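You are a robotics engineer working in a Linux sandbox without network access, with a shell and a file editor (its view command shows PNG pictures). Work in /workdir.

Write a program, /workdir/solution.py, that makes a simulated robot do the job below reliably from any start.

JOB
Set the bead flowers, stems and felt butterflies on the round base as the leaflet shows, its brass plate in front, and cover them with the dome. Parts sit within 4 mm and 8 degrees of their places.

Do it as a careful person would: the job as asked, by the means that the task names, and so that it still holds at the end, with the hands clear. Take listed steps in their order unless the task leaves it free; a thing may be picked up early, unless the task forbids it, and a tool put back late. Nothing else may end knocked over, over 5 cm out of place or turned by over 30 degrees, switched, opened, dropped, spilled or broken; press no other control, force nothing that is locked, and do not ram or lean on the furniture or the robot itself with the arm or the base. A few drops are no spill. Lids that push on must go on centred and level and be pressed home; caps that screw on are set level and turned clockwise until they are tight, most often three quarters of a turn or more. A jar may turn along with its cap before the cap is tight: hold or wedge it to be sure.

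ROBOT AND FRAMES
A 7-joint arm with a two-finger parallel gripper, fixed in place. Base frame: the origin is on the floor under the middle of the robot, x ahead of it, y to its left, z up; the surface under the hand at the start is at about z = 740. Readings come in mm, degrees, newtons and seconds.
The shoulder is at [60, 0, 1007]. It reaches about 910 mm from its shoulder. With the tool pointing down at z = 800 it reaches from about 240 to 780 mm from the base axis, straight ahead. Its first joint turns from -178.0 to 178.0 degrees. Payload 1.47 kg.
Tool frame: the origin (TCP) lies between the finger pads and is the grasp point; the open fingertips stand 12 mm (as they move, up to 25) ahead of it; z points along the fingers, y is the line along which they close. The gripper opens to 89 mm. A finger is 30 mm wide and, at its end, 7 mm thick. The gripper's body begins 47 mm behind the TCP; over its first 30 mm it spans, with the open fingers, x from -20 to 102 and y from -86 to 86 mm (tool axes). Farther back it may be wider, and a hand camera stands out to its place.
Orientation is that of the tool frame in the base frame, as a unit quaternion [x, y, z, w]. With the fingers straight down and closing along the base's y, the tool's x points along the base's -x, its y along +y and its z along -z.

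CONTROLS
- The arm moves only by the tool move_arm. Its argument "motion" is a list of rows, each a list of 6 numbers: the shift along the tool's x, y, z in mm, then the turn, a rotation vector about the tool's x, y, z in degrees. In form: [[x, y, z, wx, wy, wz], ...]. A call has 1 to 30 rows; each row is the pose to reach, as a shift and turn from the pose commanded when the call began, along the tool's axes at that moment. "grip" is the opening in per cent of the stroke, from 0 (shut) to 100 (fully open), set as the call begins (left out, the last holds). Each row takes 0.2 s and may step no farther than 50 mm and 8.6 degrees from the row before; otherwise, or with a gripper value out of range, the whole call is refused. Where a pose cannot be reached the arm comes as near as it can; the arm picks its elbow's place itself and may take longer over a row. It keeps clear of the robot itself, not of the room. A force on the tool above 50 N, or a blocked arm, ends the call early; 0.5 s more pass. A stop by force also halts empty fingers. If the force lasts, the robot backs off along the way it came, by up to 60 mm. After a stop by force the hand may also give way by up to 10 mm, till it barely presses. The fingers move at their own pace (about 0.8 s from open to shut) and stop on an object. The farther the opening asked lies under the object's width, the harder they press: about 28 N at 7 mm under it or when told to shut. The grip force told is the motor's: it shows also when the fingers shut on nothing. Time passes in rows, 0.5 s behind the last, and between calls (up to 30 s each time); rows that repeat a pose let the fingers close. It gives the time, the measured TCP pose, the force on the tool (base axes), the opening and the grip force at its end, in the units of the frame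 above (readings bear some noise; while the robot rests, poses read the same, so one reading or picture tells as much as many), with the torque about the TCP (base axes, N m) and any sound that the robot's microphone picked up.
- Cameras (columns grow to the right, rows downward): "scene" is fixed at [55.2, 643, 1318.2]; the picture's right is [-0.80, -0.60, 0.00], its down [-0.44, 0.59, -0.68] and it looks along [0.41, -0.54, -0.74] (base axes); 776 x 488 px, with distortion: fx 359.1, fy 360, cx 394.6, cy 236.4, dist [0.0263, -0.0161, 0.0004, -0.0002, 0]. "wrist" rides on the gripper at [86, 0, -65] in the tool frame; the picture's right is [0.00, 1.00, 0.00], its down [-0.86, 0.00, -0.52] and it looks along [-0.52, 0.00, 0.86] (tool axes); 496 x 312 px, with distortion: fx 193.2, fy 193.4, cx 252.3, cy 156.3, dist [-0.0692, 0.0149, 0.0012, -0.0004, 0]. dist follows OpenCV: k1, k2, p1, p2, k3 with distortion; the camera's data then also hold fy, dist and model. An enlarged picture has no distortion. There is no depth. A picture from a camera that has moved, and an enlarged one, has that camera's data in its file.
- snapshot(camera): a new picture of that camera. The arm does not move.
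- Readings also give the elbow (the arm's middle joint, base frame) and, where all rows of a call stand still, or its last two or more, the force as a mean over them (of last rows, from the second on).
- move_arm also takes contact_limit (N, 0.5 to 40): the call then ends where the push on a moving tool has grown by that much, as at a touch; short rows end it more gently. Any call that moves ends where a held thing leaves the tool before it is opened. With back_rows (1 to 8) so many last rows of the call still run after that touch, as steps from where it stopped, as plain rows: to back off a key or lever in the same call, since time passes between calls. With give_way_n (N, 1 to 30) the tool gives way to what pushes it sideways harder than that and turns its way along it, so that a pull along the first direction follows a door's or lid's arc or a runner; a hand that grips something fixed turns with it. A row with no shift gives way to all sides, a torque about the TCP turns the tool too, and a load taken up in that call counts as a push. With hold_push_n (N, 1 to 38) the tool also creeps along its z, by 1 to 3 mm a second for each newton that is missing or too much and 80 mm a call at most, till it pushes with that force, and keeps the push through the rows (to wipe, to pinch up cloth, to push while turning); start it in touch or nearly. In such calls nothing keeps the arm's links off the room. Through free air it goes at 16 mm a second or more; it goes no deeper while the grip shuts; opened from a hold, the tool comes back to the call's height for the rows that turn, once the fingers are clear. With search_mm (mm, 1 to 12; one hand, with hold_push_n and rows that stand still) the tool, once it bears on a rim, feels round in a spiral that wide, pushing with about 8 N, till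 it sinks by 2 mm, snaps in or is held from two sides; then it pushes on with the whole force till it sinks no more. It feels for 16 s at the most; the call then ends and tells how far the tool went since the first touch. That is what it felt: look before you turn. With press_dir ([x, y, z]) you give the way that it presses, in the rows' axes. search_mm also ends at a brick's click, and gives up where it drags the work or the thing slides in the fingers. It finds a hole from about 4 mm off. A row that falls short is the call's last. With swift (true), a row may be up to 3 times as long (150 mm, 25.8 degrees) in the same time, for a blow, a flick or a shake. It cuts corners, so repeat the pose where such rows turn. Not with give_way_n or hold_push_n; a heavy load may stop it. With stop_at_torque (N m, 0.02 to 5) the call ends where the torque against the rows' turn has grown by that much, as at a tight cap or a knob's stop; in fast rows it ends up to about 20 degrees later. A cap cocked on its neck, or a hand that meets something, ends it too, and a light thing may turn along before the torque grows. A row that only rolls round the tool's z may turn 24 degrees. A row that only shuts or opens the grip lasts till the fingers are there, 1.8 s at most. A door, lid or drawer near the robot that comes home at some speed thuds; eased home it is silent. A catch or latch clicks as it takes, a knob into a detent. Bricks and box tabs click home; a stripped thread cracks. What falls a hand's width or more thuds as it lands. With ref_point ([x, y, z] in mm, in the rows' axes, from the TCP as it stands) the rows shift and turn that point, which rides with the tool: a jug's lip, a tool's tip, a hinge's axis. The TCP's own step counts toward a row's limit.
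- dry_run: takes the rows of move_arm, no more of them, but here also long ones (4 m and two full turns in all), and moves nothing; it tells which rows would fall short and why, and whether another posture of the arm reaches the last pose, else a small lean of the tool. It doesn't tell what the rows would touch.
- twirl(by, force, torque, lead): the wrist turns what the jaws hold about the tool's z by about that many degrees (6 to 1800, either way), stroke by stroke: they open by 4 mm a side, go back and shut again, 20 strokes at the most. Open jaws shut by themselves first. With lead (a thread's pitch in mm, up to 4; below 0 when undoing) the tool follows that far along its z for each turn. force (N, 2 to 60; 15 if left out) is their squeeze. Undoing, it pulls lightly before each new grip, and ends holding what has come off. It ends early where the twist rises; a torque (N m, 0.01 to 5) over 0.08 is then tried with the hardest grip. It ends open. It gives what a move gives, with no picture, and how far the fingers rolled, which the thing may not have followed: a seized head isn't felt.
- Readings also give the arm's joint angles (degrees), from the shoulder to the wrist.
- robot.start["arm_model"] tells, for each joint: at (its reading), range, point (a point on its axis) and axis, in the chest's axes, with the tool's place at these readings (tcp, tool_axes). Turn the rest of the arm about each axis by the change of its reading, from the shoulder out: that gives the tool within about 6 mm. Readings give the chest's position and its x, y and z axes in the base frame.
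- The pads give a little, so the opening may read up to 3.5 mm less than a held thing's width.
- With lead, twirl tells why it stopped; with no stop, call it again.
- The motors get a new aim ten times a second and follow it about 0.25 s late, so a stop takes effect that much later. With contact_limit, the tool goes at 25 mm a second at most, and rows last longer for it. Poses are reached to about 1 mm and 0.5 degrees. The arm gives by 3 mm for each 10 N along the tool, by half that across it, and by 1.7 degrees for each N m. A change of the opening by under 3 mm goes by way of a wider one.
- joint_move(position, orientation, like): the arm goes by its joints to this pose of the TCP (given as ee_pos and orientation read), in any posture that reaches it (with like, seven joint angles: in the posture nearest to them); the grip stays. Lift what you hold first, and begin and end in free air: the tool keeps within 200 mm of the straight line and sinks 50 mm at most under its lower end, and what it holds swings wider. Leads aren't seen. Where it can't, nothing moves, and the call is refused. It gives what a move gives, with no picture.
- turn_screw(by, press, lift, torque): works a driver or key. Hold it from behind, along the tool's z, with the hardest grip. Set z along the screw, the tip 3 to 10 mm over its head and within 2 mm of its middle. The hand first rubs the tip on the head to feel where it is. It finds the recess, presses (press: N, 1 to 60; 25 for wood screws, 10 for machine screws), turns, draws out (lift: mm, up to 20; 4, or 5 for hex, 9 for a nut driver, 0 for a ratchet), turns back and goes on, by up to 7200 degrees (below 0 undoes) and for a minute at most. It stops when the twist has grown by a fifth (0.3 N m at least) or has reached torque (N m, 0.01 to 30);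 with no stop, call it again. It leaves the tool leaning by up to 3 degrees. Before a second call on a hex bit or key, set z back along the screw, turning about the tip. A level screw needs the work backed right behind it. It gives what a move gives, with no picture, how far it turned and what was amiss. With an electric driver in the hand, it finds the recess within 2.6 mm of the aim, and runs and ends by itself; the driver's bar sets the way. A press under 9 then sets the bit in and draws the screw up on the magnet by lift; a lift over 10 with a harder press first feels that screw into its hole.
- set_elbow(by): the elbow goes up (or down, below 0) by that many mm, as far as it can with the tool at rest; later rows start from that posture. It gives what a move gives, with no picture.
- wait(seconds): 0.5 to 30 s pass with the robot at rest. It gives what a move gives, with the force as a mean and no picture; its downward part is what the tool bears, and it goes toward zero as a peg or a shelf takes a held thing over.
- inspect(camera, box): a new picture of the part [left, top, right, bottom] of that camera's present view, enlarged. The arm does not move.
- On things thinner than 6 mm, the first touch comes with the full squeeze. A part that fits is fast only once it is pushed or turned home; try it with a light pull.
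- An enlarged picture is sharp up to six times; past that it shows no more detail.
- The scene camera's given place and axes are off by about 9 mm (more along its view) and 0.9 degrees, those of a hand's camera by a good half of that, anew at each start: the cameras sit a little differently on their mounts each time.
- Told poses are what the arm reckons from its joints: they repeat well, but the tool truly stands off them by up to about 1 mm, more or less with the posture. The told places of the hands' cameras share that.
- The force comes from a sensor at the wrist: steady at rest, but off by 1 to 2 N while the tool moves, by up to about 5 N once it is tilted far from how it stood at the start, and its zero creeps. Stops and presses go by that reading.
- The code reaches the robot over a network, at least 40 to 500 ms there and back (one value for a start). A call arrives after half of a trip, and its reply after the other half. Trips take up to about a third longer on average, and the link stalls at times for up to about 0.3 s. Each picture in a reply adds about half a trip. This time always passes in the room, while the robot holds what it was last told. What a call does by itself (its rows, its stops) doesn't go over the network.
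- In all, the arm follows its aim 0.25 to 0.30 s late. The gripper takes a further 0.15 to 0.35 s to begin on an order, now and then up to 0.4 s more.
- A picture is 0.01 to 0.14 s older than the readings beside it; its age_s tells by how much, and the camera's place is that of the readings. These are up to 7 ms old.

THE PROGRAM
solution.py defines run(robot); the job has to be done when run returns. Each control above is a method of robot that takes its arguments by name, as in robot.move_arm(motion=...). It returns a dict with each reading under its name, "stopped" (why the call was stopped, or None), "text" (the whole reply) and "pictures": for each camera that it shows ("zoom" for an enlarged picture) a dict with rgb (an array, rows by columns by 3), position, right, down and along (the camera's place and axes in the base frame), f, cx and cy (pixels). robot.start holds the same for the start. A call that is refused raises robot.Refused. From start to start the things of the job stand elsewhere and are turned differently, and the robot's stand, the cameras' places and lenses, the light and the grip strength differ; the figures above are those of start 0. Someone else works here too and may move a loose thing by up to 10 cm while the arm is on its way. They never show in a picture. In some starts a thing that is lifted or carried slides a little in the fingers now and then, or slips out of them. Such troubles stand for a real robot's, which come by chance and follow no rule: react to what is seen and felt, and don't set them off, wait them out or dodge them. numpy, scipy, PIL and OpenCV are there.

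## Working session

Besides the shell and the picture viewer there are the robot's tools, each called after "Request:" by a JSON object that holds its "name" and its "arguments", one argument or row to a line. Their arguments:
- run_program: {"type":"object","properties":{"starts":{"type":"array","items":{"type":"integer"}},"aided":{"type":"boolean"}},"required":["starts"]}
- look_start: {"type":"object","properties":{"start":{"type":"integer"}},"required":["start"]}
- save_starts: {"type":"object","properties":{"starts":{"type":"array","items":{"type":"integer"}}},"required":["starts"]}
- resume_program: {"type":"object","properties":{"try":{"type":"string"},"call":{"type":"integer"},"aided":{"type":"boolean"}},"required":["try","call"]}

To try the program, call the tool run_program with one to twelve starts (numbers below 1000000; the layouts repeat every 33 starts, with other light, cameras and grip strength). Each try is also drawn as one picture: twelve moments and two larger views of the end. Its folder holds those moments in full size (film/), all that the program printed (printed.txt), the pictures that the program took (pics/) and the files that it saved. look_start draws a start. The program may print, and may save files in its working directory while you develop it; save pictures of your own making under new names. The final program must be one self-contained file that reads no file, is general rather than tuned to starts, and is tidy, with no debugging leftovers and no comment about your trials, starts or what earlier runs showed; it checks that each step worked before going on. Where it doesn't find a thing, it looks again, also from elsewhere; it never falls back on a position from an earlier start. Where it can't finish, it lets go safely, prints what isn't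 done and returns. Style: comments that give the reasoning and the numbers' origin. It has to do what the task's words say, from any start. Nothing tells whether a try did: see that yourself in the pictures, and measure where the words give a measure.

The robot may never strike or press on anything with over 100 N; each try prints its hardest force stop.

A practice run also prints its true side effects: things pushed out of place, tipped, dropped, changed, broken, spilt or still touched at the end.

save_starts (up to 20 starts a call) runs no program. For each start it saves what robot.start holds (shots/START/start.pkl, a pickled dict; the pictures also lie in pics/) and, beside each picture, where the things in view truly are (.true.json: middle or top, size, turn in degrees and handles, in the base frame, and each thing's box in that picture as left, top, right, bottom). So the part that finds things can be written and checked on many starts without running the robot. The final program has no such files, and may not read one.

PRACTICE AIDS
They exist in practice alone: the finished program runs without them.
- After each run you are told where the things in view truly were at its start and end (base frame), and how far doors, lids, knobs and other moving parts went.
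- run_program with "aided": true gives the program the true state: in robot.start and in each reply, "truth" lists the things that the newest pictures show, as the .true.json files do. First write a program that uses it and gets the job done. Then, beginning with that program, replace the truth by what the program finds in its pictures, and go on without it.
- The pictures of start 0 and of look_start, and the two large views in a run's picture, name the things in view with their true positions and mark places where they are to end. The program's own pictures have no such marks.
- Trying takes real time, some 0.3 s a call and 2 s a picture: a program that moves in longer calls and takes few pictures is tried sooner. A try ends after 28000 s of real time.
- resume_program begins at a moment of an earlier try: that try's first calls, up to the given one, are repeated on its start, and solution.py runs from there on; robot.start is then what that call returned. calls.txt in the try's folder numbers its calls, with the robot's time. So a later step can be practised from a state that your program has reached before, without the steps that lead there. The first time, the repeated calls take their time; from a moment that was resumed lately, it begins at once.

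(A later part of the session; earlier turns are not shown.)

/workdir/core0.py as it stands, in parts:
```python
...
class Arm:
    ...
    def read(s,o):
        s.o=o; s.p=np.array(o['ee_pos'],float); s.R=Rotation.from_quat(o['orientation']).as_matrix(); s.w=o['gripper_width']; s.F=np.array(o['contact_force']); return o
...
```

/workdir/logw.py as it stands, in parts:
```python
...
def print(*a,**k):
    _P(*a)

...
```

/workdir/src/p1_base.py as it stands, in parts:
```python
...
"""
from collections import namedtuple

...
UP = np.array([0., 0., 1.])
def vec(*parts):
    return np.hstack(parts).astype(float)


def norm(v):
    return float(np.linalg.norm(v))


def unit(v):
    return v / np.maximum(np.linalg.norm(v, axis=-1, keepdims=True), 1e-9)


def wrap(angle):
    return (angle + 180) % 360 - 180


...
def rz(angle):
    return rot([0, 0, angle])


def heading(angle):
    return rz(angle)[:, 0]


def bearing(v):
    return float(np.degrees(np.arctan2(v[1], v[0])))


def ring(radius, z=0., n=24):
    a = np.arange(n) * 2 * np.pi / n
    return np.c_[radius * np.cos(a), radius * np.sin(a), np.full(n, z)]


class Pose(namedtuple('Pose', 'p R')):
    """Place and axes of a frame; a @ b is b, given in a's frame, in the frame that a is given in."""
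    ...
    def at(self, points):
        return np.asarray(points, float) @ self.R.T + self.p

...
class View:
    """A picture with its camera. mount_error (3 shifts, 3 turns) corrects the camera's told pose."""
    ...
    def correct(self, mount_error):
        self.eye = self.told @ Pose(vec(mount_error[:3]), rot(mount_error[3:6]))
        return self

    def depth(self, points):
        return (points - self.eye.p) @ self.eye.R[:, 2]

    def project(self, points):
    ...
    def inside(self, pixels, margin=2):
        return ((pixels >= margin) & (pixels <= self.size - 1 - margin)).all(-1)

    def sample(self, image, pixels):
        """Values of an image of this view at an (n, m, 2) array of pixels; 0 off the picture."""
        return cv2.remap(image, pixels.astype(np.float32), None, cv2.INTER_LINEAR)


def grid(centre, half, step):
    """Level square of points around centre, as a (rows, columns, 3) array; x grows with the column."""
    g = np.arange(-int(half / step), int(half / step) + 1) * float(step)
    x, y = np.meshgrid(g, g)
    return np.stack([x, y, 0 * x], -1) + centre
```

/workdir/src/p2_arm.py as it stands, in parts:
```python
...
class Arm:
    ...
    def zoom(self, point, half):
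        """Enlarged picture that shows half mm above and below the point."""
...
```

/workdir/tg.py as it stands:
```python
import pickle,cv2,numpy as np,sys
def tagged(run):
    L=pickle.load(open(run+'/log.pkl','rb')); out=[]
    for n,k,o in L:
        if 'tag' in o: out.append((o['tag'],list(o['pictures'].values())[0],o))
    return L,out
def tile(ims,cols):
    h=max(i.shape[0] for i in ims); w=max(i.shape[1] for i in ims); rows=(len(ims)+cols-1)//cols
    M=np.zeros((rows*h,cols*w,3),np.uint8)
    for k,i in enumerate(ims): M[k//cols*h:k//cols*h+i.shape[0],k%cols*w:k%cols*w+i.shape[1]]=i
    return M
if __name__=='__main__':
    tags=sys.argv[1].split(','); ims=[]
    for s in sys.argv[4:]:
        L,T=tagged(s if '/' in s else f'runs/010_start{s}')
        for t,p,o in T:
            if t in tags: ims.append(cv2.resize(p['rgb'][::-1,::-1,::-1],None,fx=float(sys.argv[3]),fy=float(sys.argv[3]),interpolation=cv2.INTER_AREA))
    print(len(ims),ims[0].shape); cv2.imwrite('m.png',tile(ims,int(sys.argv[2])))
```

View /workdir/m.png

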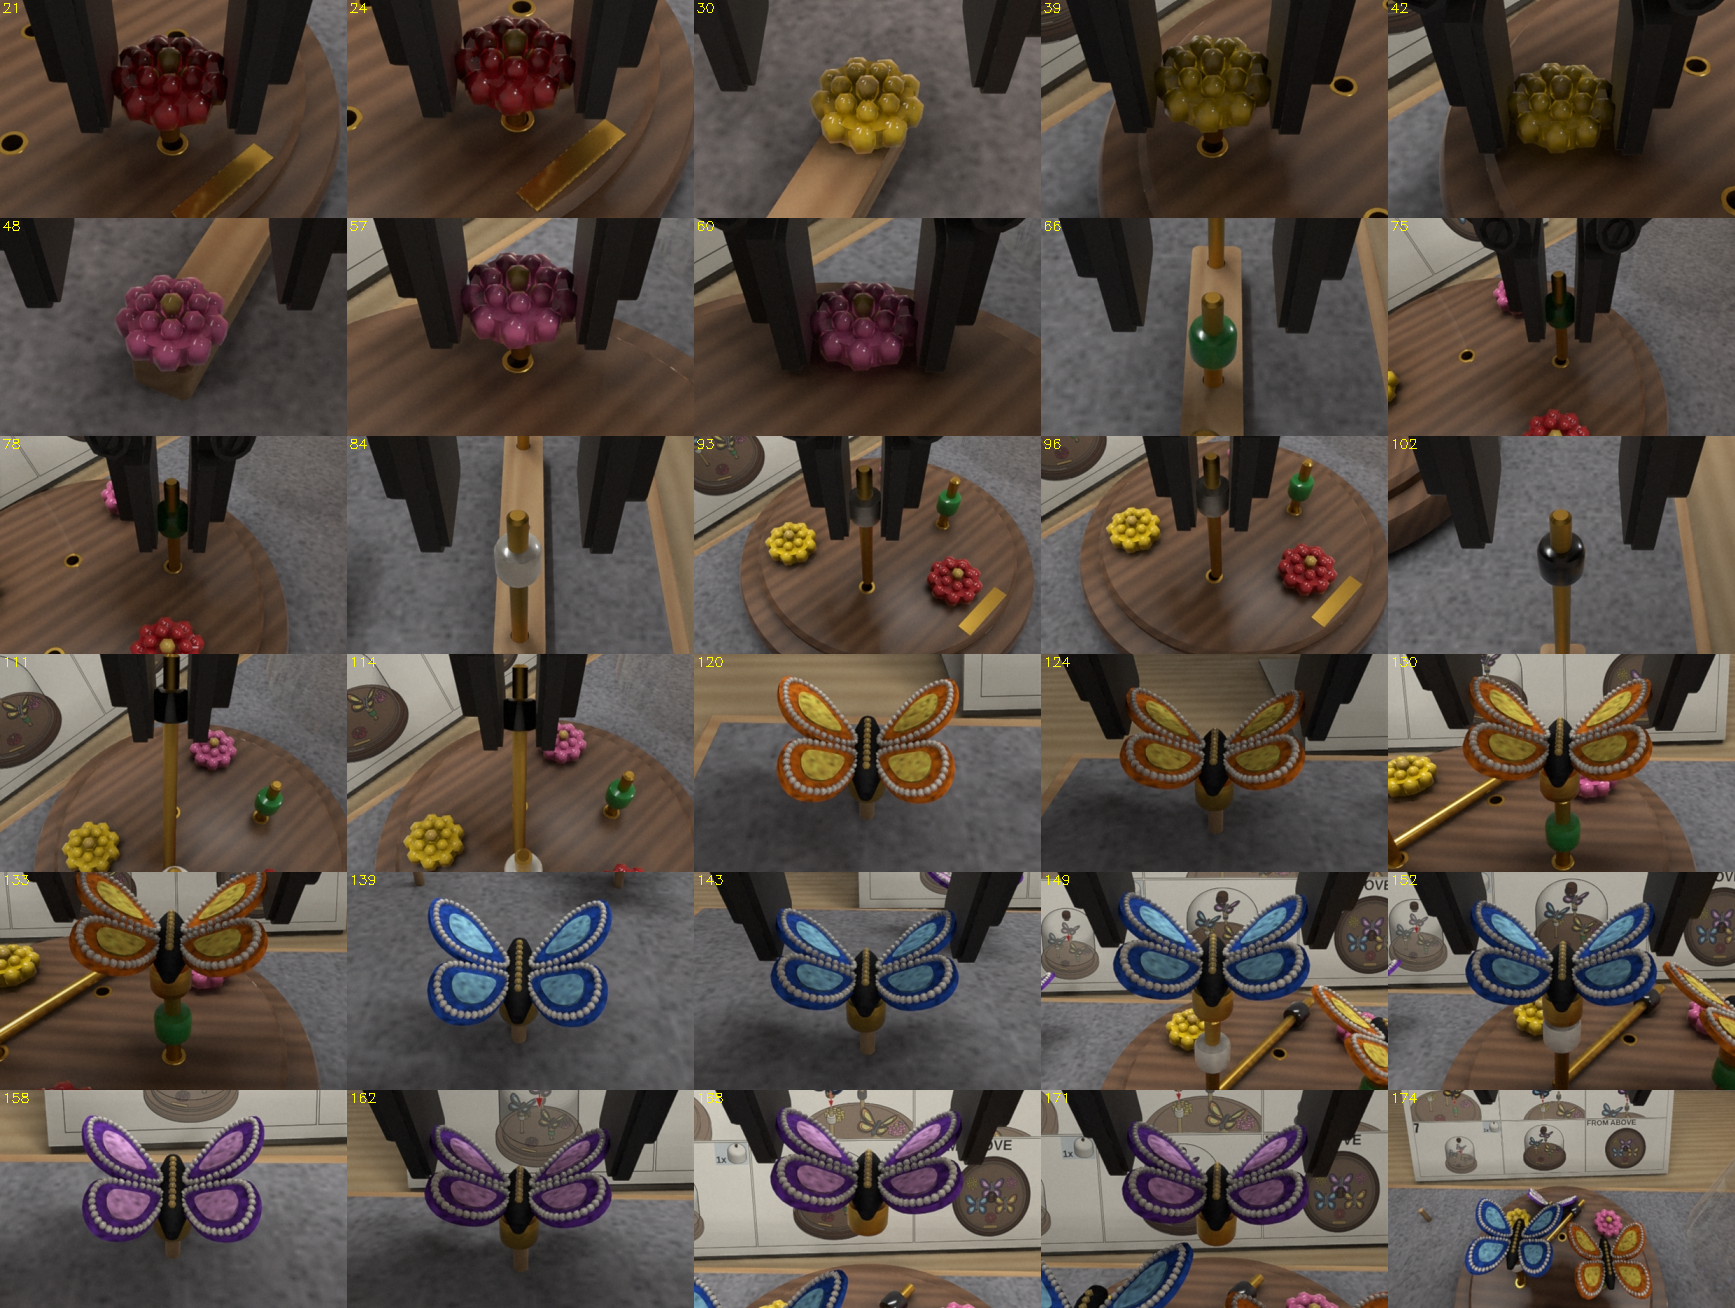

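```bash
cd /workdir && cat > dv.py <<'E'
"""dev helpers: load the source parts into one namespace"""
import pickle,glob,sys,time
exec(''.join(open(f).read() for f in sorted(glob.glob('/workdir/src/p[1-3]*.py'))))
from tg import tile
NAMES=dict(red='red bead flower',yellow='yellow bead flower',pink='pink bead flower',short='short brass stem',medium='medium brass stem',long='long brass stem',orange='orange felt butterfly',blue='blue felt butterfly',purple='purple felt butterfly',dome='clear display dome',base='round walnut base',board='grey bead board')
def load(run): return pickle.load(open(glob.glob(f'/workdir/runs/{run}/log.pkl')[0],'rb'))
def pic(o): return o['pictures'].get('zoom') or o['pictures']['wrist']
def truth(L,upto=None):
    T={}
    for n,k,o in L[:upto]:
        for t in o.get('truth') or []: T[t['name']]=t
    return {k:T[v] for k,v in NAMES.items() if v in T}
def bgr(rgb,gamma=1.): return (255*np.clip(rgb/255.,0,1)**gamma).astype(np.uint8)[...,::-1].copy()
E
python - <<'E'
import os; os.chdir('/workdir')
from dv import *
L=load('010_start3'); T=truth(L)
for k,t in T.items(): print(k,{a:b for a,b in t.items() if a not in('name','box')})
print(pic(L[2][2]).keys(), L[0][2].keys())
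E
```

```text
red {'centre': [499.0, 88.0, 765.0], 'size': [31.0, 31.0, 31.0], 'yaw': -45.0, 'tilt': 0, 'foot_top_z': [750.0, 781.0]}
yellow {'centre': [544.0, 43.0, 765.0], 'size': [31.0, 31.0, 31.0], 'yaw': -45.0, 'tilt': 0, 'foot_top_z': [750.0, 781.0]}
pink {'centre': [442.0, 142.0, 765.0], 'size': [31.0, 31.0, 31.0], 'yaw': 179.0, 'tilt': 0, 'foot_top_z': [750.0, 781.0]}
short {'centre': [201.0, 385.0, 776.0], 'size': [14.0, 13.0, 52.0], 'yaw': -45.0, 'tilt': 0, 'foot_top_z': [750.0, 801.0]}
medium {'centre': [163.0, 424.0, 788.0], 'size': [14.0, 13.0, 76.0], 'yaw': -45.0, 'tilt': 0, 'foot_top_z': [750.0, 825.0]}
long {'centre': [240.0, 347.0, 800.0], 'size': [14.0, 13.0, 100.0], 'yaw': -45.0, 'tilt': 0, 'foot_top_z': [750.0, 850.0]}
orange {'centre': [283.0, 587.0, 781.0], 'size': [62.0, 48.0, 34.0], 'yaw': -45.0, 'tilt': 0, 'foot_top_z': [764.0, 798.0]}
blue {'centre': [251.0, 470.0, 781.0], 'size': [62.0, 48.0, 34.0], 'yaw': -45.0, 'tilt': 0, 'foot_top_z': [764.0, 798.0]}
purple {'centre': [364.0, 506.0, 781.0], 'size': [62.0, 48.0, 34.0], 'yaw': -45.0, 'tilt': 0, 'foot_top_z': [764.0, 798.0]}
dome {'centre': [622.0, 177.0, 831.0], 'size': [181.0, 181.0, 162.0], 'yaw': -45.0, 'tilt': 0, 'foot_top_z': [750.0, 911.0]}
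base {'centre': [449.0, 343.0, 765.0], 'size': [200.0, 200.0, 30.0], 'yaw': -45.0, 'tilt': 0, 'foot_top_z': [750.0, 780.0]}
board {'centre': [414.0, 308.0, 757.0], 'size': [740.0, 330.0, 35.0], 'yaw': -45.0, 'tilt': 0, 'foot_top_z': [740.0, 775.0]}
dict_keys(['position', 'right', 'down', 'along', 'f', 'cx', 'cy', 'age_s', 'rgb']) dict_keys(['stopped', 'text', 'time', 'ee_pos', 'orientation', 'contact_force', 'wrist_torque', 'gripper_width', 'gripper_force', 'joint angles', 'elbow', 'chest position', 'chest axes', 'truth', 'pictures', 'arm_model'])
```

```bash
cd /workdir && ls src && cat > src/p3a_base.py <<'E'


# ---------------------------------------------------------------------------------- the base's holes

# Heights and sizes, measured in calibrated pictures. The base's frame has its origin in the middle
# of the platform, x to the right and y to the back; the brass plate lies at -y.
BOARD_Z, BASE_Z, HOLE_DEPTH, LEDGE_DROP = 750., 780., 16., 8.
HOLES = dict(red=(0, -53), yellow=(-50, 35), pink=(50, 35), short=(36, -18), medium=(-36, -18), long=(0, 22))
HOLES = {name: vec(place, 0) for name, place in HOLES.items()}


def disc(step, outer, inner=0., reach=None):
    """Averaging kernel over a disc or ring, for maps with that step."""
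    r = np.linalg.norm(grid(0, reach or outer, step), axis=-1)
    mask = ((r >= inner) & (r <= outer)).astype(np.float32)
    return mask / mask.sum()


def peaks(score, apart, count, least):
    """Cells of the highest local maxima, best first."""
    tops = (score >= cv2.dilate(score, np.ones((2 * apart + 1,) * 2, np.uint8))) & (score > least)
    return sorted(zip(*np.nonzero(tops)), key=lambda cell: -score[cell])[:count]


def brown_discs(view):
    """Where the base may be, as (score, point): discs of its size that are redder than all round them.

    Only differences of log(red / blue) count, so the camera's colour cast drops out.
    """
    step = 4
    points = grid(vec(300, 0, BASE_Z - LEDGE_DROP), 950, step)
    pixels = view.project(points)
    seen = (view.inside(pixels) & (view.depth(points) > 50)).astype(np.float32)
    smooth = cv2.blur(view.rgb, (3, 3)) + 6
    redness = view.sample(np.log(smooth[..., 0] / smooth[..., 2]), pixels) * seen

    def mean(kernel):
        share = cv2.filter2D(seen, -1, kernel)
        return np.where(share > .4, cv2.filter2D(redness, -1, kernel) / np.maximum(share, .4), np.nan)

    around = grid(0, 130, step)
    sector = np.floor(np.arctan2(around[..., 1], around[..., 0]) / np.pi * 4) % 8
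    drops = []
    for k in range(8):
        inner, outer = (disc(step, *radii, reach=130) * (sector == k) for radii in ((92, 50), (130, 108)))
        drops.append(mean(inner / inner.sum()) - mean(outer / outer.sum()))
    # The worst two sectors are left out, since a finger or the board's frame may lie there.
    score = np.sort(np.nan_to_num(drops), axis=0)[2:5].mean(0).astype(np.float32)
    return [(score[cell], vec(points[cell][:2], BASE_Z)) for cell in peaks(score, 25, 3, .06)]


def hole_map(view, centre, half):
    """Level points around centre, and how much each looks like a dark hole in a bright brass ring."""
    step = .5
    points = grid(centre, half, step)
    pixels = view.project(points)
    light = np.log(view.sample(view.rgb[..., :2].mean(-1), pixels) + 8)
    score = cv2.filter2D(light, -1, disc(step, 4.6, 3.6, 5) - disc(step, 2.5, 0, 5))
    return points, score * cv2.erode(view.inside(pixels).astype(np.uint8), np.ones((21, 21), np.uint8))


def hole_centre(view, point):
    """Fits a circle to the step from the dark hole to its ring, along 32 rays."""
    light = cv2.GaussianBlur(view.rgb[..., :2].mean(-1), (0, 0), .6)
    rays, radii = ring(1, n=32), np.arange(1.5, 4.6, .05)
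    for _ in range(2):
        pixels = view.project(point + rays[:, None] * radii[:, None])
        profiles = map_coordinates(light, [pixels[..., 1], pixels[..., 0]], mode='nearest')
        edge = radii[np.gradient(profiles, axis=1).argmax(1)]
        circle = least_squares(lambda x: rays[:, :2] @ x[:2] + x[2] - edge, [0, 0, 3.1], loss='cauchy', f_scale=.15)
        point = point + vec(circle.x[:2], 0)
    return point


def match_holes(view, centre, slack):
    """The empty base's pose and its holes by name, from one picture; None without five holes in pattern."""
    points, score = hole_map(view, centre, 65 + slack)
    found = np.array([points[cell] for cell in peaks(score, 10, 12, .2)]).reshape(-1, 3)
    pattern, best = np.array(list(HOLES.values())), None
    for a, b in permutations(found, 2):
        for p, q in combinations(pattern, 2):
            if abs(norm(a - b) / norm(p - q) - 1) < .07:
                turn = rz(bearing(b - a) - bearing(q - p))
                pose = Pose((a + b) / 2 - turn @ (p + q) / 2, turn)
                gaps = np.linalg.norm(pose.at(pattern)[:, None] - found, axis=2)
                misfit = np.minimum(gaps.min(1), 4).sum()
                if (gaps.min(1) < 4).sum() >= 5 and (best is None or misfit < best[0]):
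                    best = misfit, pose, gaps
    if best is None:
        return None
    return best[1], {name: hole_centre(view, found[gaps.argmin()])
                     for name, gaps in zip(HOLES, best[2]) if gaps.min() < 4}


def calibrate(sightings, base):
    """The camera's mount error and the base's pose that explain the holes' pixels in all views.

    sightings are (view, hole's name, pixel). The task gives the mount's error as some 5 mm and 0.5 degrees.
    """
    def misfit(x):
        pose, rest = Pose(x[6:9], rz(x[9])), [x[:3] / 5, x[3:6] / .5, x[8:9] - BASE_Z]
        for view, name, pixel in sightings:
            point = pose.at(HOLES[name])
            rest.append((view.correct(x[:6]).project(point) - pixel) * view.depth(point) / view.f / .2)
        return np.concatenate(rest)

    fit = least_squares(misfit, vec(np.zeros(6), base.p, base.yaw), loss='soft_l1')
    return fit.x[:6], Pose(fit.x[6:9], rz(fit.x[9])), .2 * float(np.median(np.abs(fit.fun[7:])))
E
sed -i 's/^from collections import namedtuple/from collections import namedtuple\nfrom itertools import combinations, permutations/' src/p1_base.py
cat > t1.py <<'E'
from dv import *
import json
for s in range(23):
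    d=pickle.load(open(f'shots/{s}/start.pkl','rb'))
    th={}
    for c in ('scene','wrist'):
        for t in json.load(open(f'shots/{s}/pics/000_{c}.true.json'))['things']: th[t['name']]=t
    B=vec(th[NAMES['base']]['centre'][:2],780); t0=time.time()
    print(s,{c:[(round(float(a),2),int(norm(p-B))) for a,p in brown_discs(View(d['pictures'][c]))] for c in('wrist','scene')},round(time.time()-t0,1))
C={}
for s in (2,3,10,11,15,20):
    L=load(f'010_start{s}'); T=truth(L); B=vec(T['base']['centre'][:2],780); S=[]; n=[]; t0=time.time()
    for _,_,o in L:
        if o.get('tag')=='cal':
            v=View(pic(o)); m=match_holes(v,B,25); n.append(len(m[1]) if m else 0)
            if m: base=m[0]; S+=[(v,k,v.project(p)) for k,p in m[1].items()]
    e,b,r=calibrate(S,base); C[s]=e; print(s,n,e.round(2),(b.p-B).round(2),round(b.yaw,2),T['base']['yaw'],round(r,3),round(time.time()-t0,1))
pickle.dump(C,open('cal.pkl','wb'))
E
python t1.py
```

```text
p1_base.py
p2_arm.py
0 {'wrist': [(0.26, 2), (0.19, 636), (0.1, 637)], 'scene': [(0.45, 17), (0.33, 789), (0.15, 302)]} 1.4
1 {'wrist': [(0.47, 18), (0.2, 643), (0.14, 1579)], 'scene': [(0.49, 10), (0.2, 445), (0.18, 301)]} 1.3
2 {'wrist': [(0.25, 489), (0.24, 36), (0.14, 616)], 'scene': [(0.45, 42), (0.28, 536), (0.22, 901)]} 1.6
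3 {'wrist': [(0.31, 13), (0.22, 303), (0.17, 273)], 'scene': [(0.48, 21), (0.19, 889), (0.17, 514)]} 1.4
4 {'wrist': [(0.46, 4), (0.18, 650), (0.17, 1545)], 'scene': [(0.37, 10), (0.21, 559), (0.21, 617)]} 1.2
5 {'wrist': [(0.31, 607), (0.26, 6), (0.21, 586)], 'scene': [(0.35, 14), (0.34, 362), (0.24, 627)]} 1.2
6 {'wrist': [(0.44, 6), (0.2, 318), (0.18, 529)], 'scene': [(0.4, 10), (0.34, 784), (0.24, 426)]} 1.2
7 {'wrist': [(0.44, 6), (0.18, 658), (0.15, 449)], 'scene': [(0.35, 2), (0.31, 657), (0.29, 633)]} 1.2
8 {'wrist': [(0.33, 7), (0.13, 606), (0.13, 343)], 'scene': [(0.46, 13), (0.31, 761), (0.25, 772)]} 2.3
9 {'wrist': [(0.49, 10), (0.19, 412), (0.18, 424)], 'scene': [(0.25, 14), (0.21, 792), (0.19, 360)]} 1.4
10 {'wrist': [(0.45, 14), (0.15, 680), (0.14, 1603)], 'scene': [(0.42, 6), (0.28, 757), (0.26, 1080)]} 2.4
11 {'wrist': [(0.48, 16), (0.2, 478), (0.18, 512)], 'scene': [(0.28, 8), (0.27, 389), (0.22, 1001)]} 1.4
12 {'wrist': [(0.45, 4), (0.19, 679), (0.16, 584)], 'scene': [(0.46, 45), (0.2, 319), (0.16, 426)]} 2.2
13 {'wrist': [(0.47, 12), (0.21, 432), (0.18, 492)], 'scene': [(0.46, 21), (0.22, 300), (0.19, 1059)]} 1.8
14 {'wrist': [(0.32, 14), (0.22, 627), (0.16, 676)], 'scene': [(0.34, 17), (0.28, 863), (0.28, 390)]} 2.9
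15 {'wrist': [(0.29, 1), (0.28, 610), (0.15, 506)], 'scene': [(0.5, 11), (0.28, 482), (0.15, 303)]} 1.3
16 {'wrist': [(0.32, 26), (0.25, 454), (0.14, 653)], 'scene': [(0.32, 8), (0.32, 816), (0.27, 1088)]} 1.1
17 {'wrist': [(0.4, 10), (0.15, 286), (0.15, 490)], 'scene': [(0.43, 5), (0.29, 896), (0.2, 371)]} 2.1
18 {'wrist': [(0.45, 10), (0.21, 1542), (0.15, 576)], 'scene': [(0.39, 15), (0.32, 801), (0.17, 504)]} 2.4
19 {'wrist': [(0.3, 7), (0.16, 359), (0.14, 659)], 'scene': [(0.48, 24), (0.25, 366), (0.18, 771)]} 2.8
20 {'wrist': [(0.45, 10), (0.22, 417), (0.17, 483)], 'scene': [(0.49, 35), (0.2, 1071), (0.2, 666)]} 1.9
21 {'wrist': [(0.42, 29), (0.18, 334), (0.16, 405)], 'scene': [(0.3, 19), (0.27, 357), (0.22, 741)]} 2.2
22 {'wrist': [(0.47, 20), (0.18, 556), (0.15, 703)], 'scene': [(0.45, 43), (0.28, 589), (0.22, 996)]} 1.7
2 [6, 6, 6, 6, 6, 6] [ 4.01  1.62 -8.23  0.22 -0.17  0.4 ] [-1.56  0.38  1.91] -45.17 -45.0 0.081 2.6
3 [6, 6, 6, 6, 6, 6] [-1.86 -1.78 -3.81 -0.09  0.14 -0.05] [-0.62  0.22  0.89] -45.04 -45.0 0.049 2.3
10 [6, 6, 6, 6, 6, 6] [ 2.02  2.43 -2.53 -0.31 -0.57  0.52] [-1.19 -0.3   0.21] -44.88 -45.0 0.062 2.6
11 [6, 6, 6, 6, 6, 6] [-0.07 -3.18 -2.56 -0.11 -0.25  0.14] [ 0.08 -0.26  0.61] -44.76 -45.0 0.082 1.8
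15 [6, 6, 6, 6, 6, 6] [-0.78  2.54  0.89  0.21  0.14  0.27] [-1.16  0.27  0.28] -44.84 -45.0 0.07 2.3
20 [6, 6, 6, 6, 6, 6] [-3.15  3.51  5.78 -0.39  0.43 -0.34] [ 0.35 -0.07  1.66] -44.97 -45.0 0.089 2.0
```

```bash
cd /workdir && cat > t2.py <<'E'
from dv import *
C=pickle.load(open('cal.pkl','rb')); G={}
def hsv(rgb): return cv2.cvtColor(rgb,cv2.COLOR_RGB2HSV)
def st(v,P):
    px=v.project(P); ok=v.inside(px); 
    if ok.sum()<3: return ''
    c=v.sample(hsv(cv2.GaussianBlur(v.rgb,(0,0),1)),px[None])[0][ok]; h=c[:,0]; m=np.degrees(np.angle(np.exp(1j*np.radians(h)).mean())); h=m+wrap(h-m)
    q=lambda a,d:'/'.join(f'{x:.{d}f}' for x in np.percentile(a,[10,50,90]))
    return f'h {q(h,0)} s {q(c[:,1],2)} v {q(c[:,2],0)}'
def blob(c,r): 
    g=grid(c,r,r/5).reshape(-1,3); return g[np.linalg.norm(g-c,axis=1)<=r]
out={}
for s in C:
    L=load(f'010_start{s}'); T=truth(L); B=vec(T['base']['centre'][:2],750)
    o=[o for _,_,o in L if o.get('tag')=='wide'][0]; v=View(pic(o),C[s])
    c=np.median(v.sample(v.rgb,v.project(B+ring(130,n=90))[None])[0],0); G[s]=c.mean()/c
    add=lambda k,t: t and out.setdefault(k,[]).append(f'{s}: {t}')
    for _,_,o in L:
        tag=o.get('tag')
        if not tag: continue
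        v=View(pic(o),C[s],G[s])
        if tag=='wide':
            add('felt',st(v,np.r_[B+ring(130,n=90),blob(B+heading(-45)*-230-heading(45)*-0,20)])); add('base',st(v,blob(B+UP*30,80))); add('table',st(v,blob(B+heading(-45)*-450,50)))
            add('knobwide',st(v,blob(vec(T['dome']['centre'][:2],905),9)))
        if tag in('red','yellow','pink'): add(tag,st(v,blob(vec(T[tag]['centre'][:2],776),12)))
        if tag=='red': add('rack',st(v,blob(vec(T[tag]['centre'][:2],766)-heading(-45)*35,7))); add('feltnear',st(v,blob(vec(T[tag]['centre'][:2],750)-heading(45)*25,7)))
        if tag in('short','medium','long'):
            top=vec(T[tag]['centre'][:2],T[tag]['foot_top_z'][1]); add(tag,st(v,blob(top-UP*17,3.5)))
            if tag!='short': add('brass',st(v,np.concatenate([blob(top-UP*z,1.5) for z in range(32,55,2)])))
            add('tip',st(v,np.concatenate([blob(top-UP*z,1.5) for z in range(0,9,2)])))
        if tag in('blue','purple','orange'):
            P=Pose(vec(T[tag]['centre'][:2],0),rz(-45)); add(tag+'patch',st(v,blob(P.at([16,-7,790]),3)))
        if tag=='dome': add('knob',st(v,blob(vec(T['dome']['centre'][:2],905),9)))
pickle.dump(G,open('gains.pkl','wb'))
for k in sorted(out): print(k); print('   '+'\n   '.join(out[k]))
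print({k:g.round(2) for k,g in G.items()})
E
python t2.py
```

```text
base
   2: h 25/26/30 s 0.27/0.36/0.42 v 90/112/136
   3: h 23/24/28 s 0.24/0.36/0.41 v 101/125/153
   10: h 19/22/26 s 0.20/0.33/0.38 v 124/157/188
   11: h 15/22/27 s 0.16/0.31/0.39 v 87/110/129
   15: h 22/24/27 s 0.23/0.34/0.40 v 116/142/174
   20: h 23/25/29 s 0.23/0.34/0.40 v 66/78/93
bluepatch
   3: h -161/-158/-140 s 0.41/0.43/0.76 v 127/163/173
   10: h -157/-141/-133 s 0.40/0.51/0.77 v 150/189/236
   15: h -159/-156/-138 s 0.40/0.44/0.75 v 144/193/208
   20: h -160/-158/-146 s 0.44/0.46/0.62 v 99/113/117
brass
   3: h 33/36/38 s 0.59/0.73/0.75 v 74/84/101
   3: h 32/34/36 s 0.32/0.75/0.78 v 82/96/118
   10: h 11/36/36 s 0.07/0.59/0.68 v 57/114/117
   10: h 30/33/34 s 0.08/0.71/0.74 v 115/137/171
   15: h 29/34/38 s 0.21/0.69/0.72 v 52/90/110
   15: h 32/34/36 s 0.17/0.73/0.76 v 90/102/121
   20: h 34/36/37 s 0.68/0.75/0.78 v 51/54/62
   20: h 34/35/38 s 0.44/0.78/0.81 v 51/58/69
felt
   2: h -138/-125/28 s 0.03/0.03/0.19 v 90/101/122
   3: h -128/-113/27 s 0.03/0.04/0.12 v 104/114/139
   10: h -122/-118/24 s 0.06/0.06/0.07 v 133/148/172
   11: h -136/-129/32 s 0.05/0.07/0.12 v 96/106/118
   15: h -126/-113/26 s 0.03/0.04/0.17 v 120/130/164
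   20: h -141/-132/23 s 0.04/0.06/0.11 v 67/74/84
feltnear
   2: h -141/-135/-118 s 0.04/0.06/0.07 v 81/105/124
   3: h -50/-20/13 s 0.02/0.04/0.05 v 69/77/85
   10: h -71/-64/-51 s 0.04/0.04/0.05 v 90/103/112
   11: h -132/-113/-87 s 0.02/0.04/0.05 v 75/80/89
   15: h -120/-105/-90 s 0.03/0.03/0.04 v 89/99/106
   20: h -106/-93/-78 s 0.03/0.04/0.05 v 53/58/63
knob
   2: h 22/25/28 s 0.21/0.28/0.48 v 71/103/121
   3: h 21/23/25 s 0.19/0.34/0.48 v 64/85/103
   10: h 16/21/22 s 0.16/0.31/0.36 v 97/109/126
   11: h 14/22/25 s 0.12/0.30/0.37 v 76/85/98
   15: h 21/23/25 s 0.19/0.32/0.40 v 90/103/122
   20: h 19/23/26 s 0.17/0.31/0.39 v 53/60/70
knobwide
   2: h 25/26/26 s 0.34/0.38/0.43 v 98/120/128
   3: h 22/23/25 s 0.29/0.34/0.39 v 113/118/127
   10: h 22/22/23 s 0.29/0.33/0.38 v 147/151/158
   11: h 18/23/25 s 0.21/0.31/0.37 v 101/114/125
   15: h 22/23/24 s 0.29/0.33/0.38 v 131/139/146
   20: h 22/24/26 s 0.27/0.33/0.38 v 62/77/85
long
   3: h -108/30/85 s 0.01/0.05/0.62 v 30/59/138
   10: h -132/29/37 s 0.03/0.07/0.71 v 65/94/196
   15: h -73/31/37 s 0.02/0.06/0.73 v 41/66/168
   20: h 23/55/203 s 0.03/0.07/0.32 v 20/26/66
medium
   3: h 36/39/72 s 0.03/0.07/0.66 v 114/162/222
   10: h 35/38/192 s 0.03/0.13/0.68 v 141/173/249
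   15: h 35/39/44 s 0.06/0.07/0.64 v 135/179/213
   20: h 41/53/78 s 0.03/0.06/0.51 v 78/109/123
orangepatch
   3: h 29/46/50 s 0.64/0.66/0.90 v 110/143/154
   10: h 24/30/49 s 0.44/0.66/0.88 v 127/157/186
   15: h 26/40/49 s 0.63/0.67/0.88 v 125/163/181
   20: h 30/48/51 s 0.66/0.68/0.91 v 60/80/88
pink
   2: h -28/-24/-9 s 0.45/0.52/0.60 v 122/170/218
   3: h -27/-25/-17 s 0.50/0.53/0.61 v 108/156/185
   10: h -38/-29/-17 s 0.38/0.50/0.57 v 177/234/246
   11: h -33/-29/-13 s 0.43/0.52/0.58 v 127/172/216
   15: h -28/-27/-16 s 0.45/0.52/0.58 v 131/179/220
   20: h -29/-26/-11 s 0.45/0.53/0.60 v 83/116/141
purplepatch
   3: h -85/-59/-55 s 0.28/0.30/0.59 v 71/99/111
   10: h -91/-78/-61 s 0.29/0.40/0.69 v 81/102/146
   15: h -90/-66/-58 s 0.28/0.30/0.62 v 95/138/159
   20: h -71/-63/-61 s 0.28/0.29/0.35 v 73/82/87
rack
   2: h 31/32/33 s 0.33/0.33/0.35 v 193/199/207
   3: h 30/31/32 s 0.35/0.36/0.38 v 179/186/192
   10: h 27/29/29 s 0.31/0.32/0.34 v 222/228/234
   11: h 31/32/33 s 0.33/0.34/0.37 v 163/168/174
   15: h 29/30/31 s 0.32/0.33/0.35 v 210/217/224
   20: h 28/30/31 s 0.35/0.37/0.38 v 120/125/129
red
   2: h -4/-2/29 s 0.61/0.76/0.84 v 104/144/203
   3: h -3/-2/23 s 0.63/0.75/0.86 v 93/130/169
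   10: h -3/-3/12 s 0.59/0.72/0.83 v 119/168/206
   11: h -4/-3/25 s 0.56/0.74/0.87 v 89/125/164
   15: h -3/-2/15 s 0.55/0.72/0.83 v 115/152/204
   20: h -4/-3/29 s 0.61/0.75/0.88 v 71/101/124
short
   3: h 73/129/132 s 0.12/0.57/0.70 v 60/96/161
   10: h 64/106/132 s 0.18/0.58/0.71 v 77/105/166
   15: h 66/121/132 s 0.16/0.57/0.70 v 67/115/172
   20: h 89/130/134 s 0.36/0.62/0.69 v 53/71/80
table
   2: h 36/37/38 s 0.32/0.33/0.35 v 121/126/133
   3: h 36/37/38 s 0.32/0.34/0.35 v 129/135/141
   10: h 37/38/38 s 0.29/0.30/0.31 v 162/167/171
   11: h 37/38/39 s 0.30/0.31/0.33 v 117/120/125
   15: h 36/37/38 s 0.31/0.32/0.33 v 155/160/166
   20: h 37/39/40 s 0.31/0.32/0.34 v 87/92/98
tip
   3: h 37/40/44 s 0.62/0.75/0.82 v 66/83/224
   3: h 41/47/64 s 0.60/0.73/0.77 v 55/80/242
   3: h 38/41/42 s 0.63/0.68/0.74 v 108/135/195
   10: h 37/48/59 s 0.46/0.52/0.73 v 100/211/247
   10: h 43/57/65 s 0.32/0.41/0.71 v 88/231/255
   10: h 38/42/45 s 0.52/0.64/0.69 v 153/206/239
   15: h 37/43/52 s 0.44/0.66/0.75 v 70/139/264
   15: h 42/53/69 s 0.37/0.67/0.72 v 67/141/265
   15: h 40/41/42 s 0.64/0.68/0.70 v 120/142/243
   20: h 37/39/43 s 0.67/0.81/0.86 v 45/52/123
   20: h 42/53/71 s 0.66/0.79/0.83 v 42/50/145
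   20: h 41/41/44 s 0.67/0.72/0.74 v 66/77/135
yellow
   2: h 45/47/51 s 0.65/0.82/0.93 v 135/188/252
   3: h 43/46/48 s 0.67/0.84/0.95 v 107/146/179
   10: h 44/47/48 s 0.63/0.81/0.94 v 157/216/244
   11: h 46/49/50 s 0.62/0.82/0.93 v 124/161/203
   15: h 45/47/48 s 0.64/0.80/0.92 v 128/170/204
   20: h 43/47/48 s 0.66/0.84/0.94 v 98/129/171
{2: array([1.09, 1.01, 0.92], dtype=float32), 3: array([0.98, 1.  , 1.02], dtype=float32), 10: array([0.97, 1.  , 1.03], dtype=float32), 11: array([0.95, 1.  , 1.05], dtype=float32), 15: array([1.04, 1.  , 0.96], dtype=float32), 20: array([1.03, 0.99, 0.98], dtype=float32)}
```

```bash
cd /workdir && cat > t3.py <<'E'
from dv import *
import json
def ld(f):
    c=json.load(open(f[:-4]+'.json')); c['rgb']=cv2.imread(f)[...,::-1].copy(); return c
Z=sorted(glob.glob('runs/006_start0/pics/*zoom.png'))
names='L00 L01 L02 L10 L11 L12 L20 L21 L22 B0 B1 B2 Fr0 Fr1 Fp0 Fp1 D0 D1 D2 S0 S1 S2 U0 U1 U2 U3'.split()
e0=vec(-0.29,-0.75,6.35,-0.06,0.11,-0.22)
V={n:View(ld(f),e0) for n,f in zip(names,Z)}
if __name__=='__main__':
    U=[V[f'U{i}'] for i in range(4)]
    def rect(v,x,side,step):
        a,b=np.meshgrid(np.arange(0,38,step),np.arange(30,-26,-step))
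        P=np.stack([side*a*np.cos(np.radians(x[4])),b,x[3]+a*np.sin(np.radians(x[4]))],-1)
        return v.sample(v.rgb,v.project(Pose(vec(x[0],x[1],764),rz(x[2])).at(P))),a,b
    def f(x):
        I=[]
        for v in U:
            for sd in(1,-1):
                im,a,b=rect(v,x,sd,.5); m=(a>8)&(a<24)&(b>-14)&(b<14); g=cv2.GaussianBlur(np.log(im[...,1]+10),(0,0),1.5)[m]; I.append((g-g.mean())/g.std())
        I=np.array(I); return (I-I.mean(0)).ravel()
    s=least_squares(f,[251,541,-45,17,27],diff_step=None,x_scale=[1,1,1,1,1],jac='3-point',loss='soft_l1',f_scale=.5) if 0 else None
    from scipy.optimize import minimize
    s=minimize(lambda x:np.abs(f(x)).mean(),[251,541,-45,17,27],method='Powell'); print(s.x,s.fun)
    ims=[]
    for v in U:
        for sd in (1,-1):
            im=bgr(rect(v,s.x,sd,.125)[0],.7)
            for t in range(0,38,5): im[::5,t*8]=(0,255,255) if t%10==0 else (255,255,0)
            for t in range(-25,31,5): im[min((30-t)*8,447),::5]=(0,255,255) if t%10==0 else (255,255,0)
            ims.append(im)
    cv2.imwrite('m.png',tile(ims,4))
    print([np.round(v.eye.p-vec(251,541,780)) for v in U])
E
python t3.py
```

```text
[255.05295395 548.36122442 -45.12041232  17.0198388   25.84764769] 0.5207523
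[array([-185., -216.,   40.]), array([-59., -54., 123.]), array([ -1.,   3., 189.]), array([  73., -151.,  158.])]
```

View /workdir/m.png

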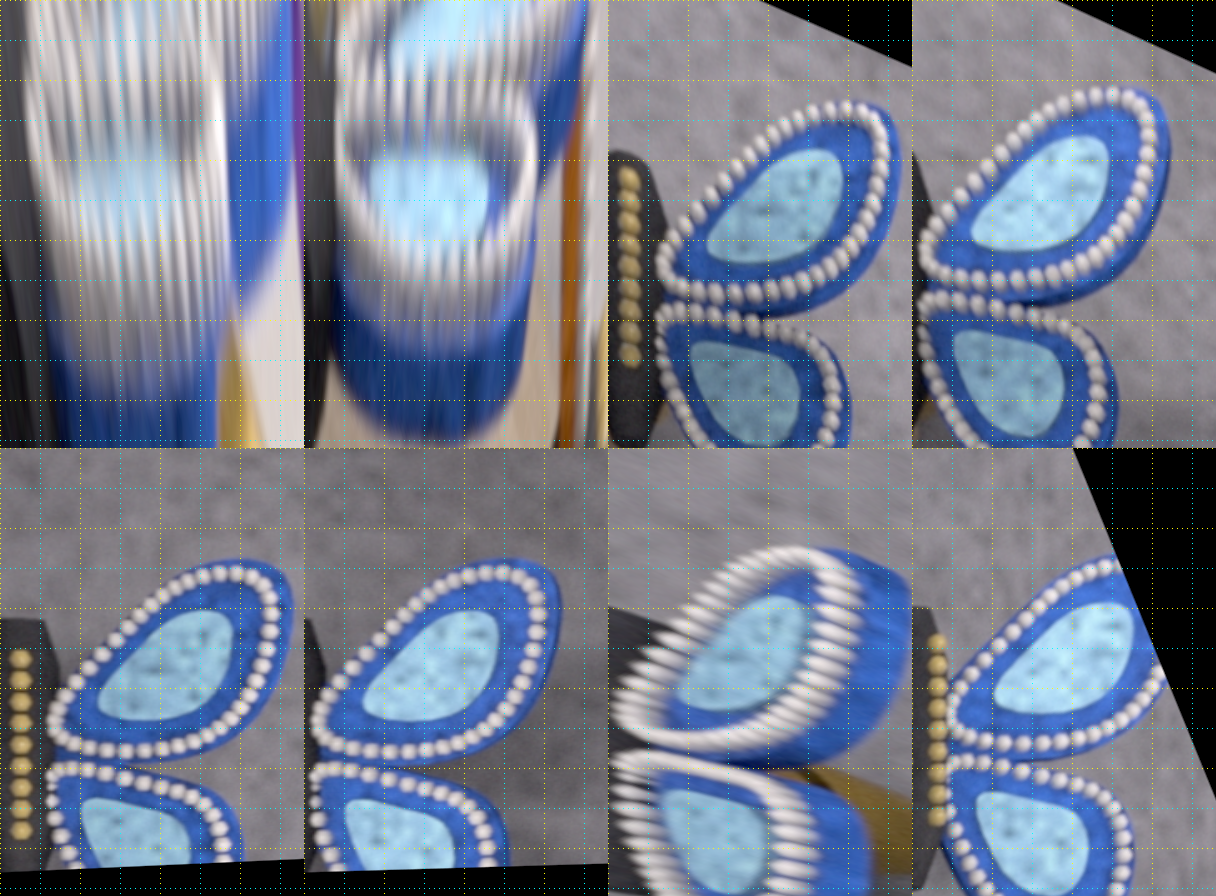

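```bash
cd /workdir && cat > t4.py <<'E'
from t3 import *
U=[V[f'U{i}'] for i in range(4)]
def rect(v,x,side,step):
    a,b=np.meshgrid(np.arange(0,38,step),np.arange(30,-26,-step))
    P=np.stack([side*a*np.cos(np.radians(x[4])),b,x[3]+a*np.sin(np.radians(x[4]))],-1)
    return v.sample(v.rgb,v.project(Pose(vec(x[0],x[1],764),rz(x[2])).at(P))),a,b
def X(y): return vec(vec(251,541)+y[0]*heading(-45)[:2],y[1:])
def f(y):
    I=[]
    for v,sd in ((U[1],1),(U[1],-1),(U[2],1),(U[2],-1),(U[3],-1)):
        im,a,b=rect(v,X(y),sd,.5); m=(a>8)&(a<22)&(b>-14)&(b<14); g=cv2.GaussianBlur(np.log(im[...,1]+10),(0,0),1.5)[m]; I.append((g-g.mean())/g.std())
    I=np.array(I); return np.abs(I-I.mean(0)).mean()
from scipy.optimize import minimize
s=minimize(f,[0,-45,17,27],method='Powell'); x=X(s.x); print(x,s.fun)
im,a,b=rect(U[2],x,1,.1); im2=rect(U[2],x,-1,.1)[0]; im=(im+im2)/2
h=cv2.cvtColor(im,cv2.COLOR_RGB2HSV); patch=((h[...,1]>.25)&(h[...,0]<210)&(h[...,0]>180)).astype(np.uint8); patch=cv2.morphologyEx(patch,cv2.MORPH_OPEN,np.ones((9,9)))
out=bgr(im,.7)
for c in cv2.findContours(patch,cv2.RETR_EXTERNAL,cv2.CHAIN_APPROX_NONE)[0]:
    if cv2.contourArea(c)>3000:
        p=cv2.approxPolyDP(cv2.convexHull(c),1.5,True)[:,0]; print([(round(a[j,i],1),round(b[j,i],1)) for i,j in p].__repr__().replace('np.float64','')); cv2.polylines(out,[p],True,(0,0,255))
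for t in range(0,38,5): out[::5,t*10]=(0,255,255) if t%10==0 else (255,255,0)
for t in range(-25,31,5): out[min((30-t)*10,559),::5]=(0,255,255) if t%10==0 else (255,255,0)
# side view of the butterfly and the flower
def side(v,xy,w,hh,s):
    d=unit((vec(xy,0)-v.eye.p)*[1,1,0]); X_,Y_=np.meshgrid(np.arange(-w*s,w*s)/s,np.arange(hh[1]*s,hh[0]*s,-1)/s)
    im=bgr(v.sample(v.rgb,v.project(vec(xy,0)+X_[...,None]*vec(d[1],-d[0],0)+Y_[...,None]*UP)),.7)
    for t in range(-100,1000,5):
        if -w<=t<w: im[::6,int((t+w)*s)]=(0,255,255) if t%10==0 else (255,255,0)
        if hh[0]<t<=hh[1]: im[int((hh[1]-t)*s),::6]=(0,255,255) if t%10==0 else (255,255,0)
    return im
cv2.imwrite('m.png',tile([out,side(U[0],(251,541),34,(750,805),9),side(V['Fp0'],(436,213),22,(745,790),12),side(V['S0'],(201.3,456),16,(760,805),12),side(V['D1'],(622,247.6),24,(875,920),12),bgr(U[2].rgb,.7)],3))
E
python t4.py
```

```text
[250.95658528 541.04341472 -44.92515781  19.6463478   26.9936815 ] 0.25401676
[((8.1), (-6.3)), ((9.2), (-5.8)), ((10.5), (-5.8)), ((16.2), (-7.2)), ((19.0), (-8.2)), ((19.8), (-8.9)), ((20.7), (-10.5)), ((20.8), (-14.0)), ((10.6), (-14.3)), ((9.2), (-11.8)), ((8.1), (-8.7))]
[((25.6), (16.3)), ((26.1), (15.2)), ((26.1), (13.0)), ((25.5), (10.2)), ((23.8), (7.2)), ((22.4), (5.9)), ((21.2), (5.2)), ((17.6), (4.3)), ((13.1), (4.4)), ((11.0), (5.0)), ((10.2), (5.5)), ((10.1), (6.7)), ((11.3), (8.9)), ((16.6), (14.4)), ((18.7), (16.0)), ((20.3), (16.8)), ((22.3), (17.3)), ((24.2), (17.1))]
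```

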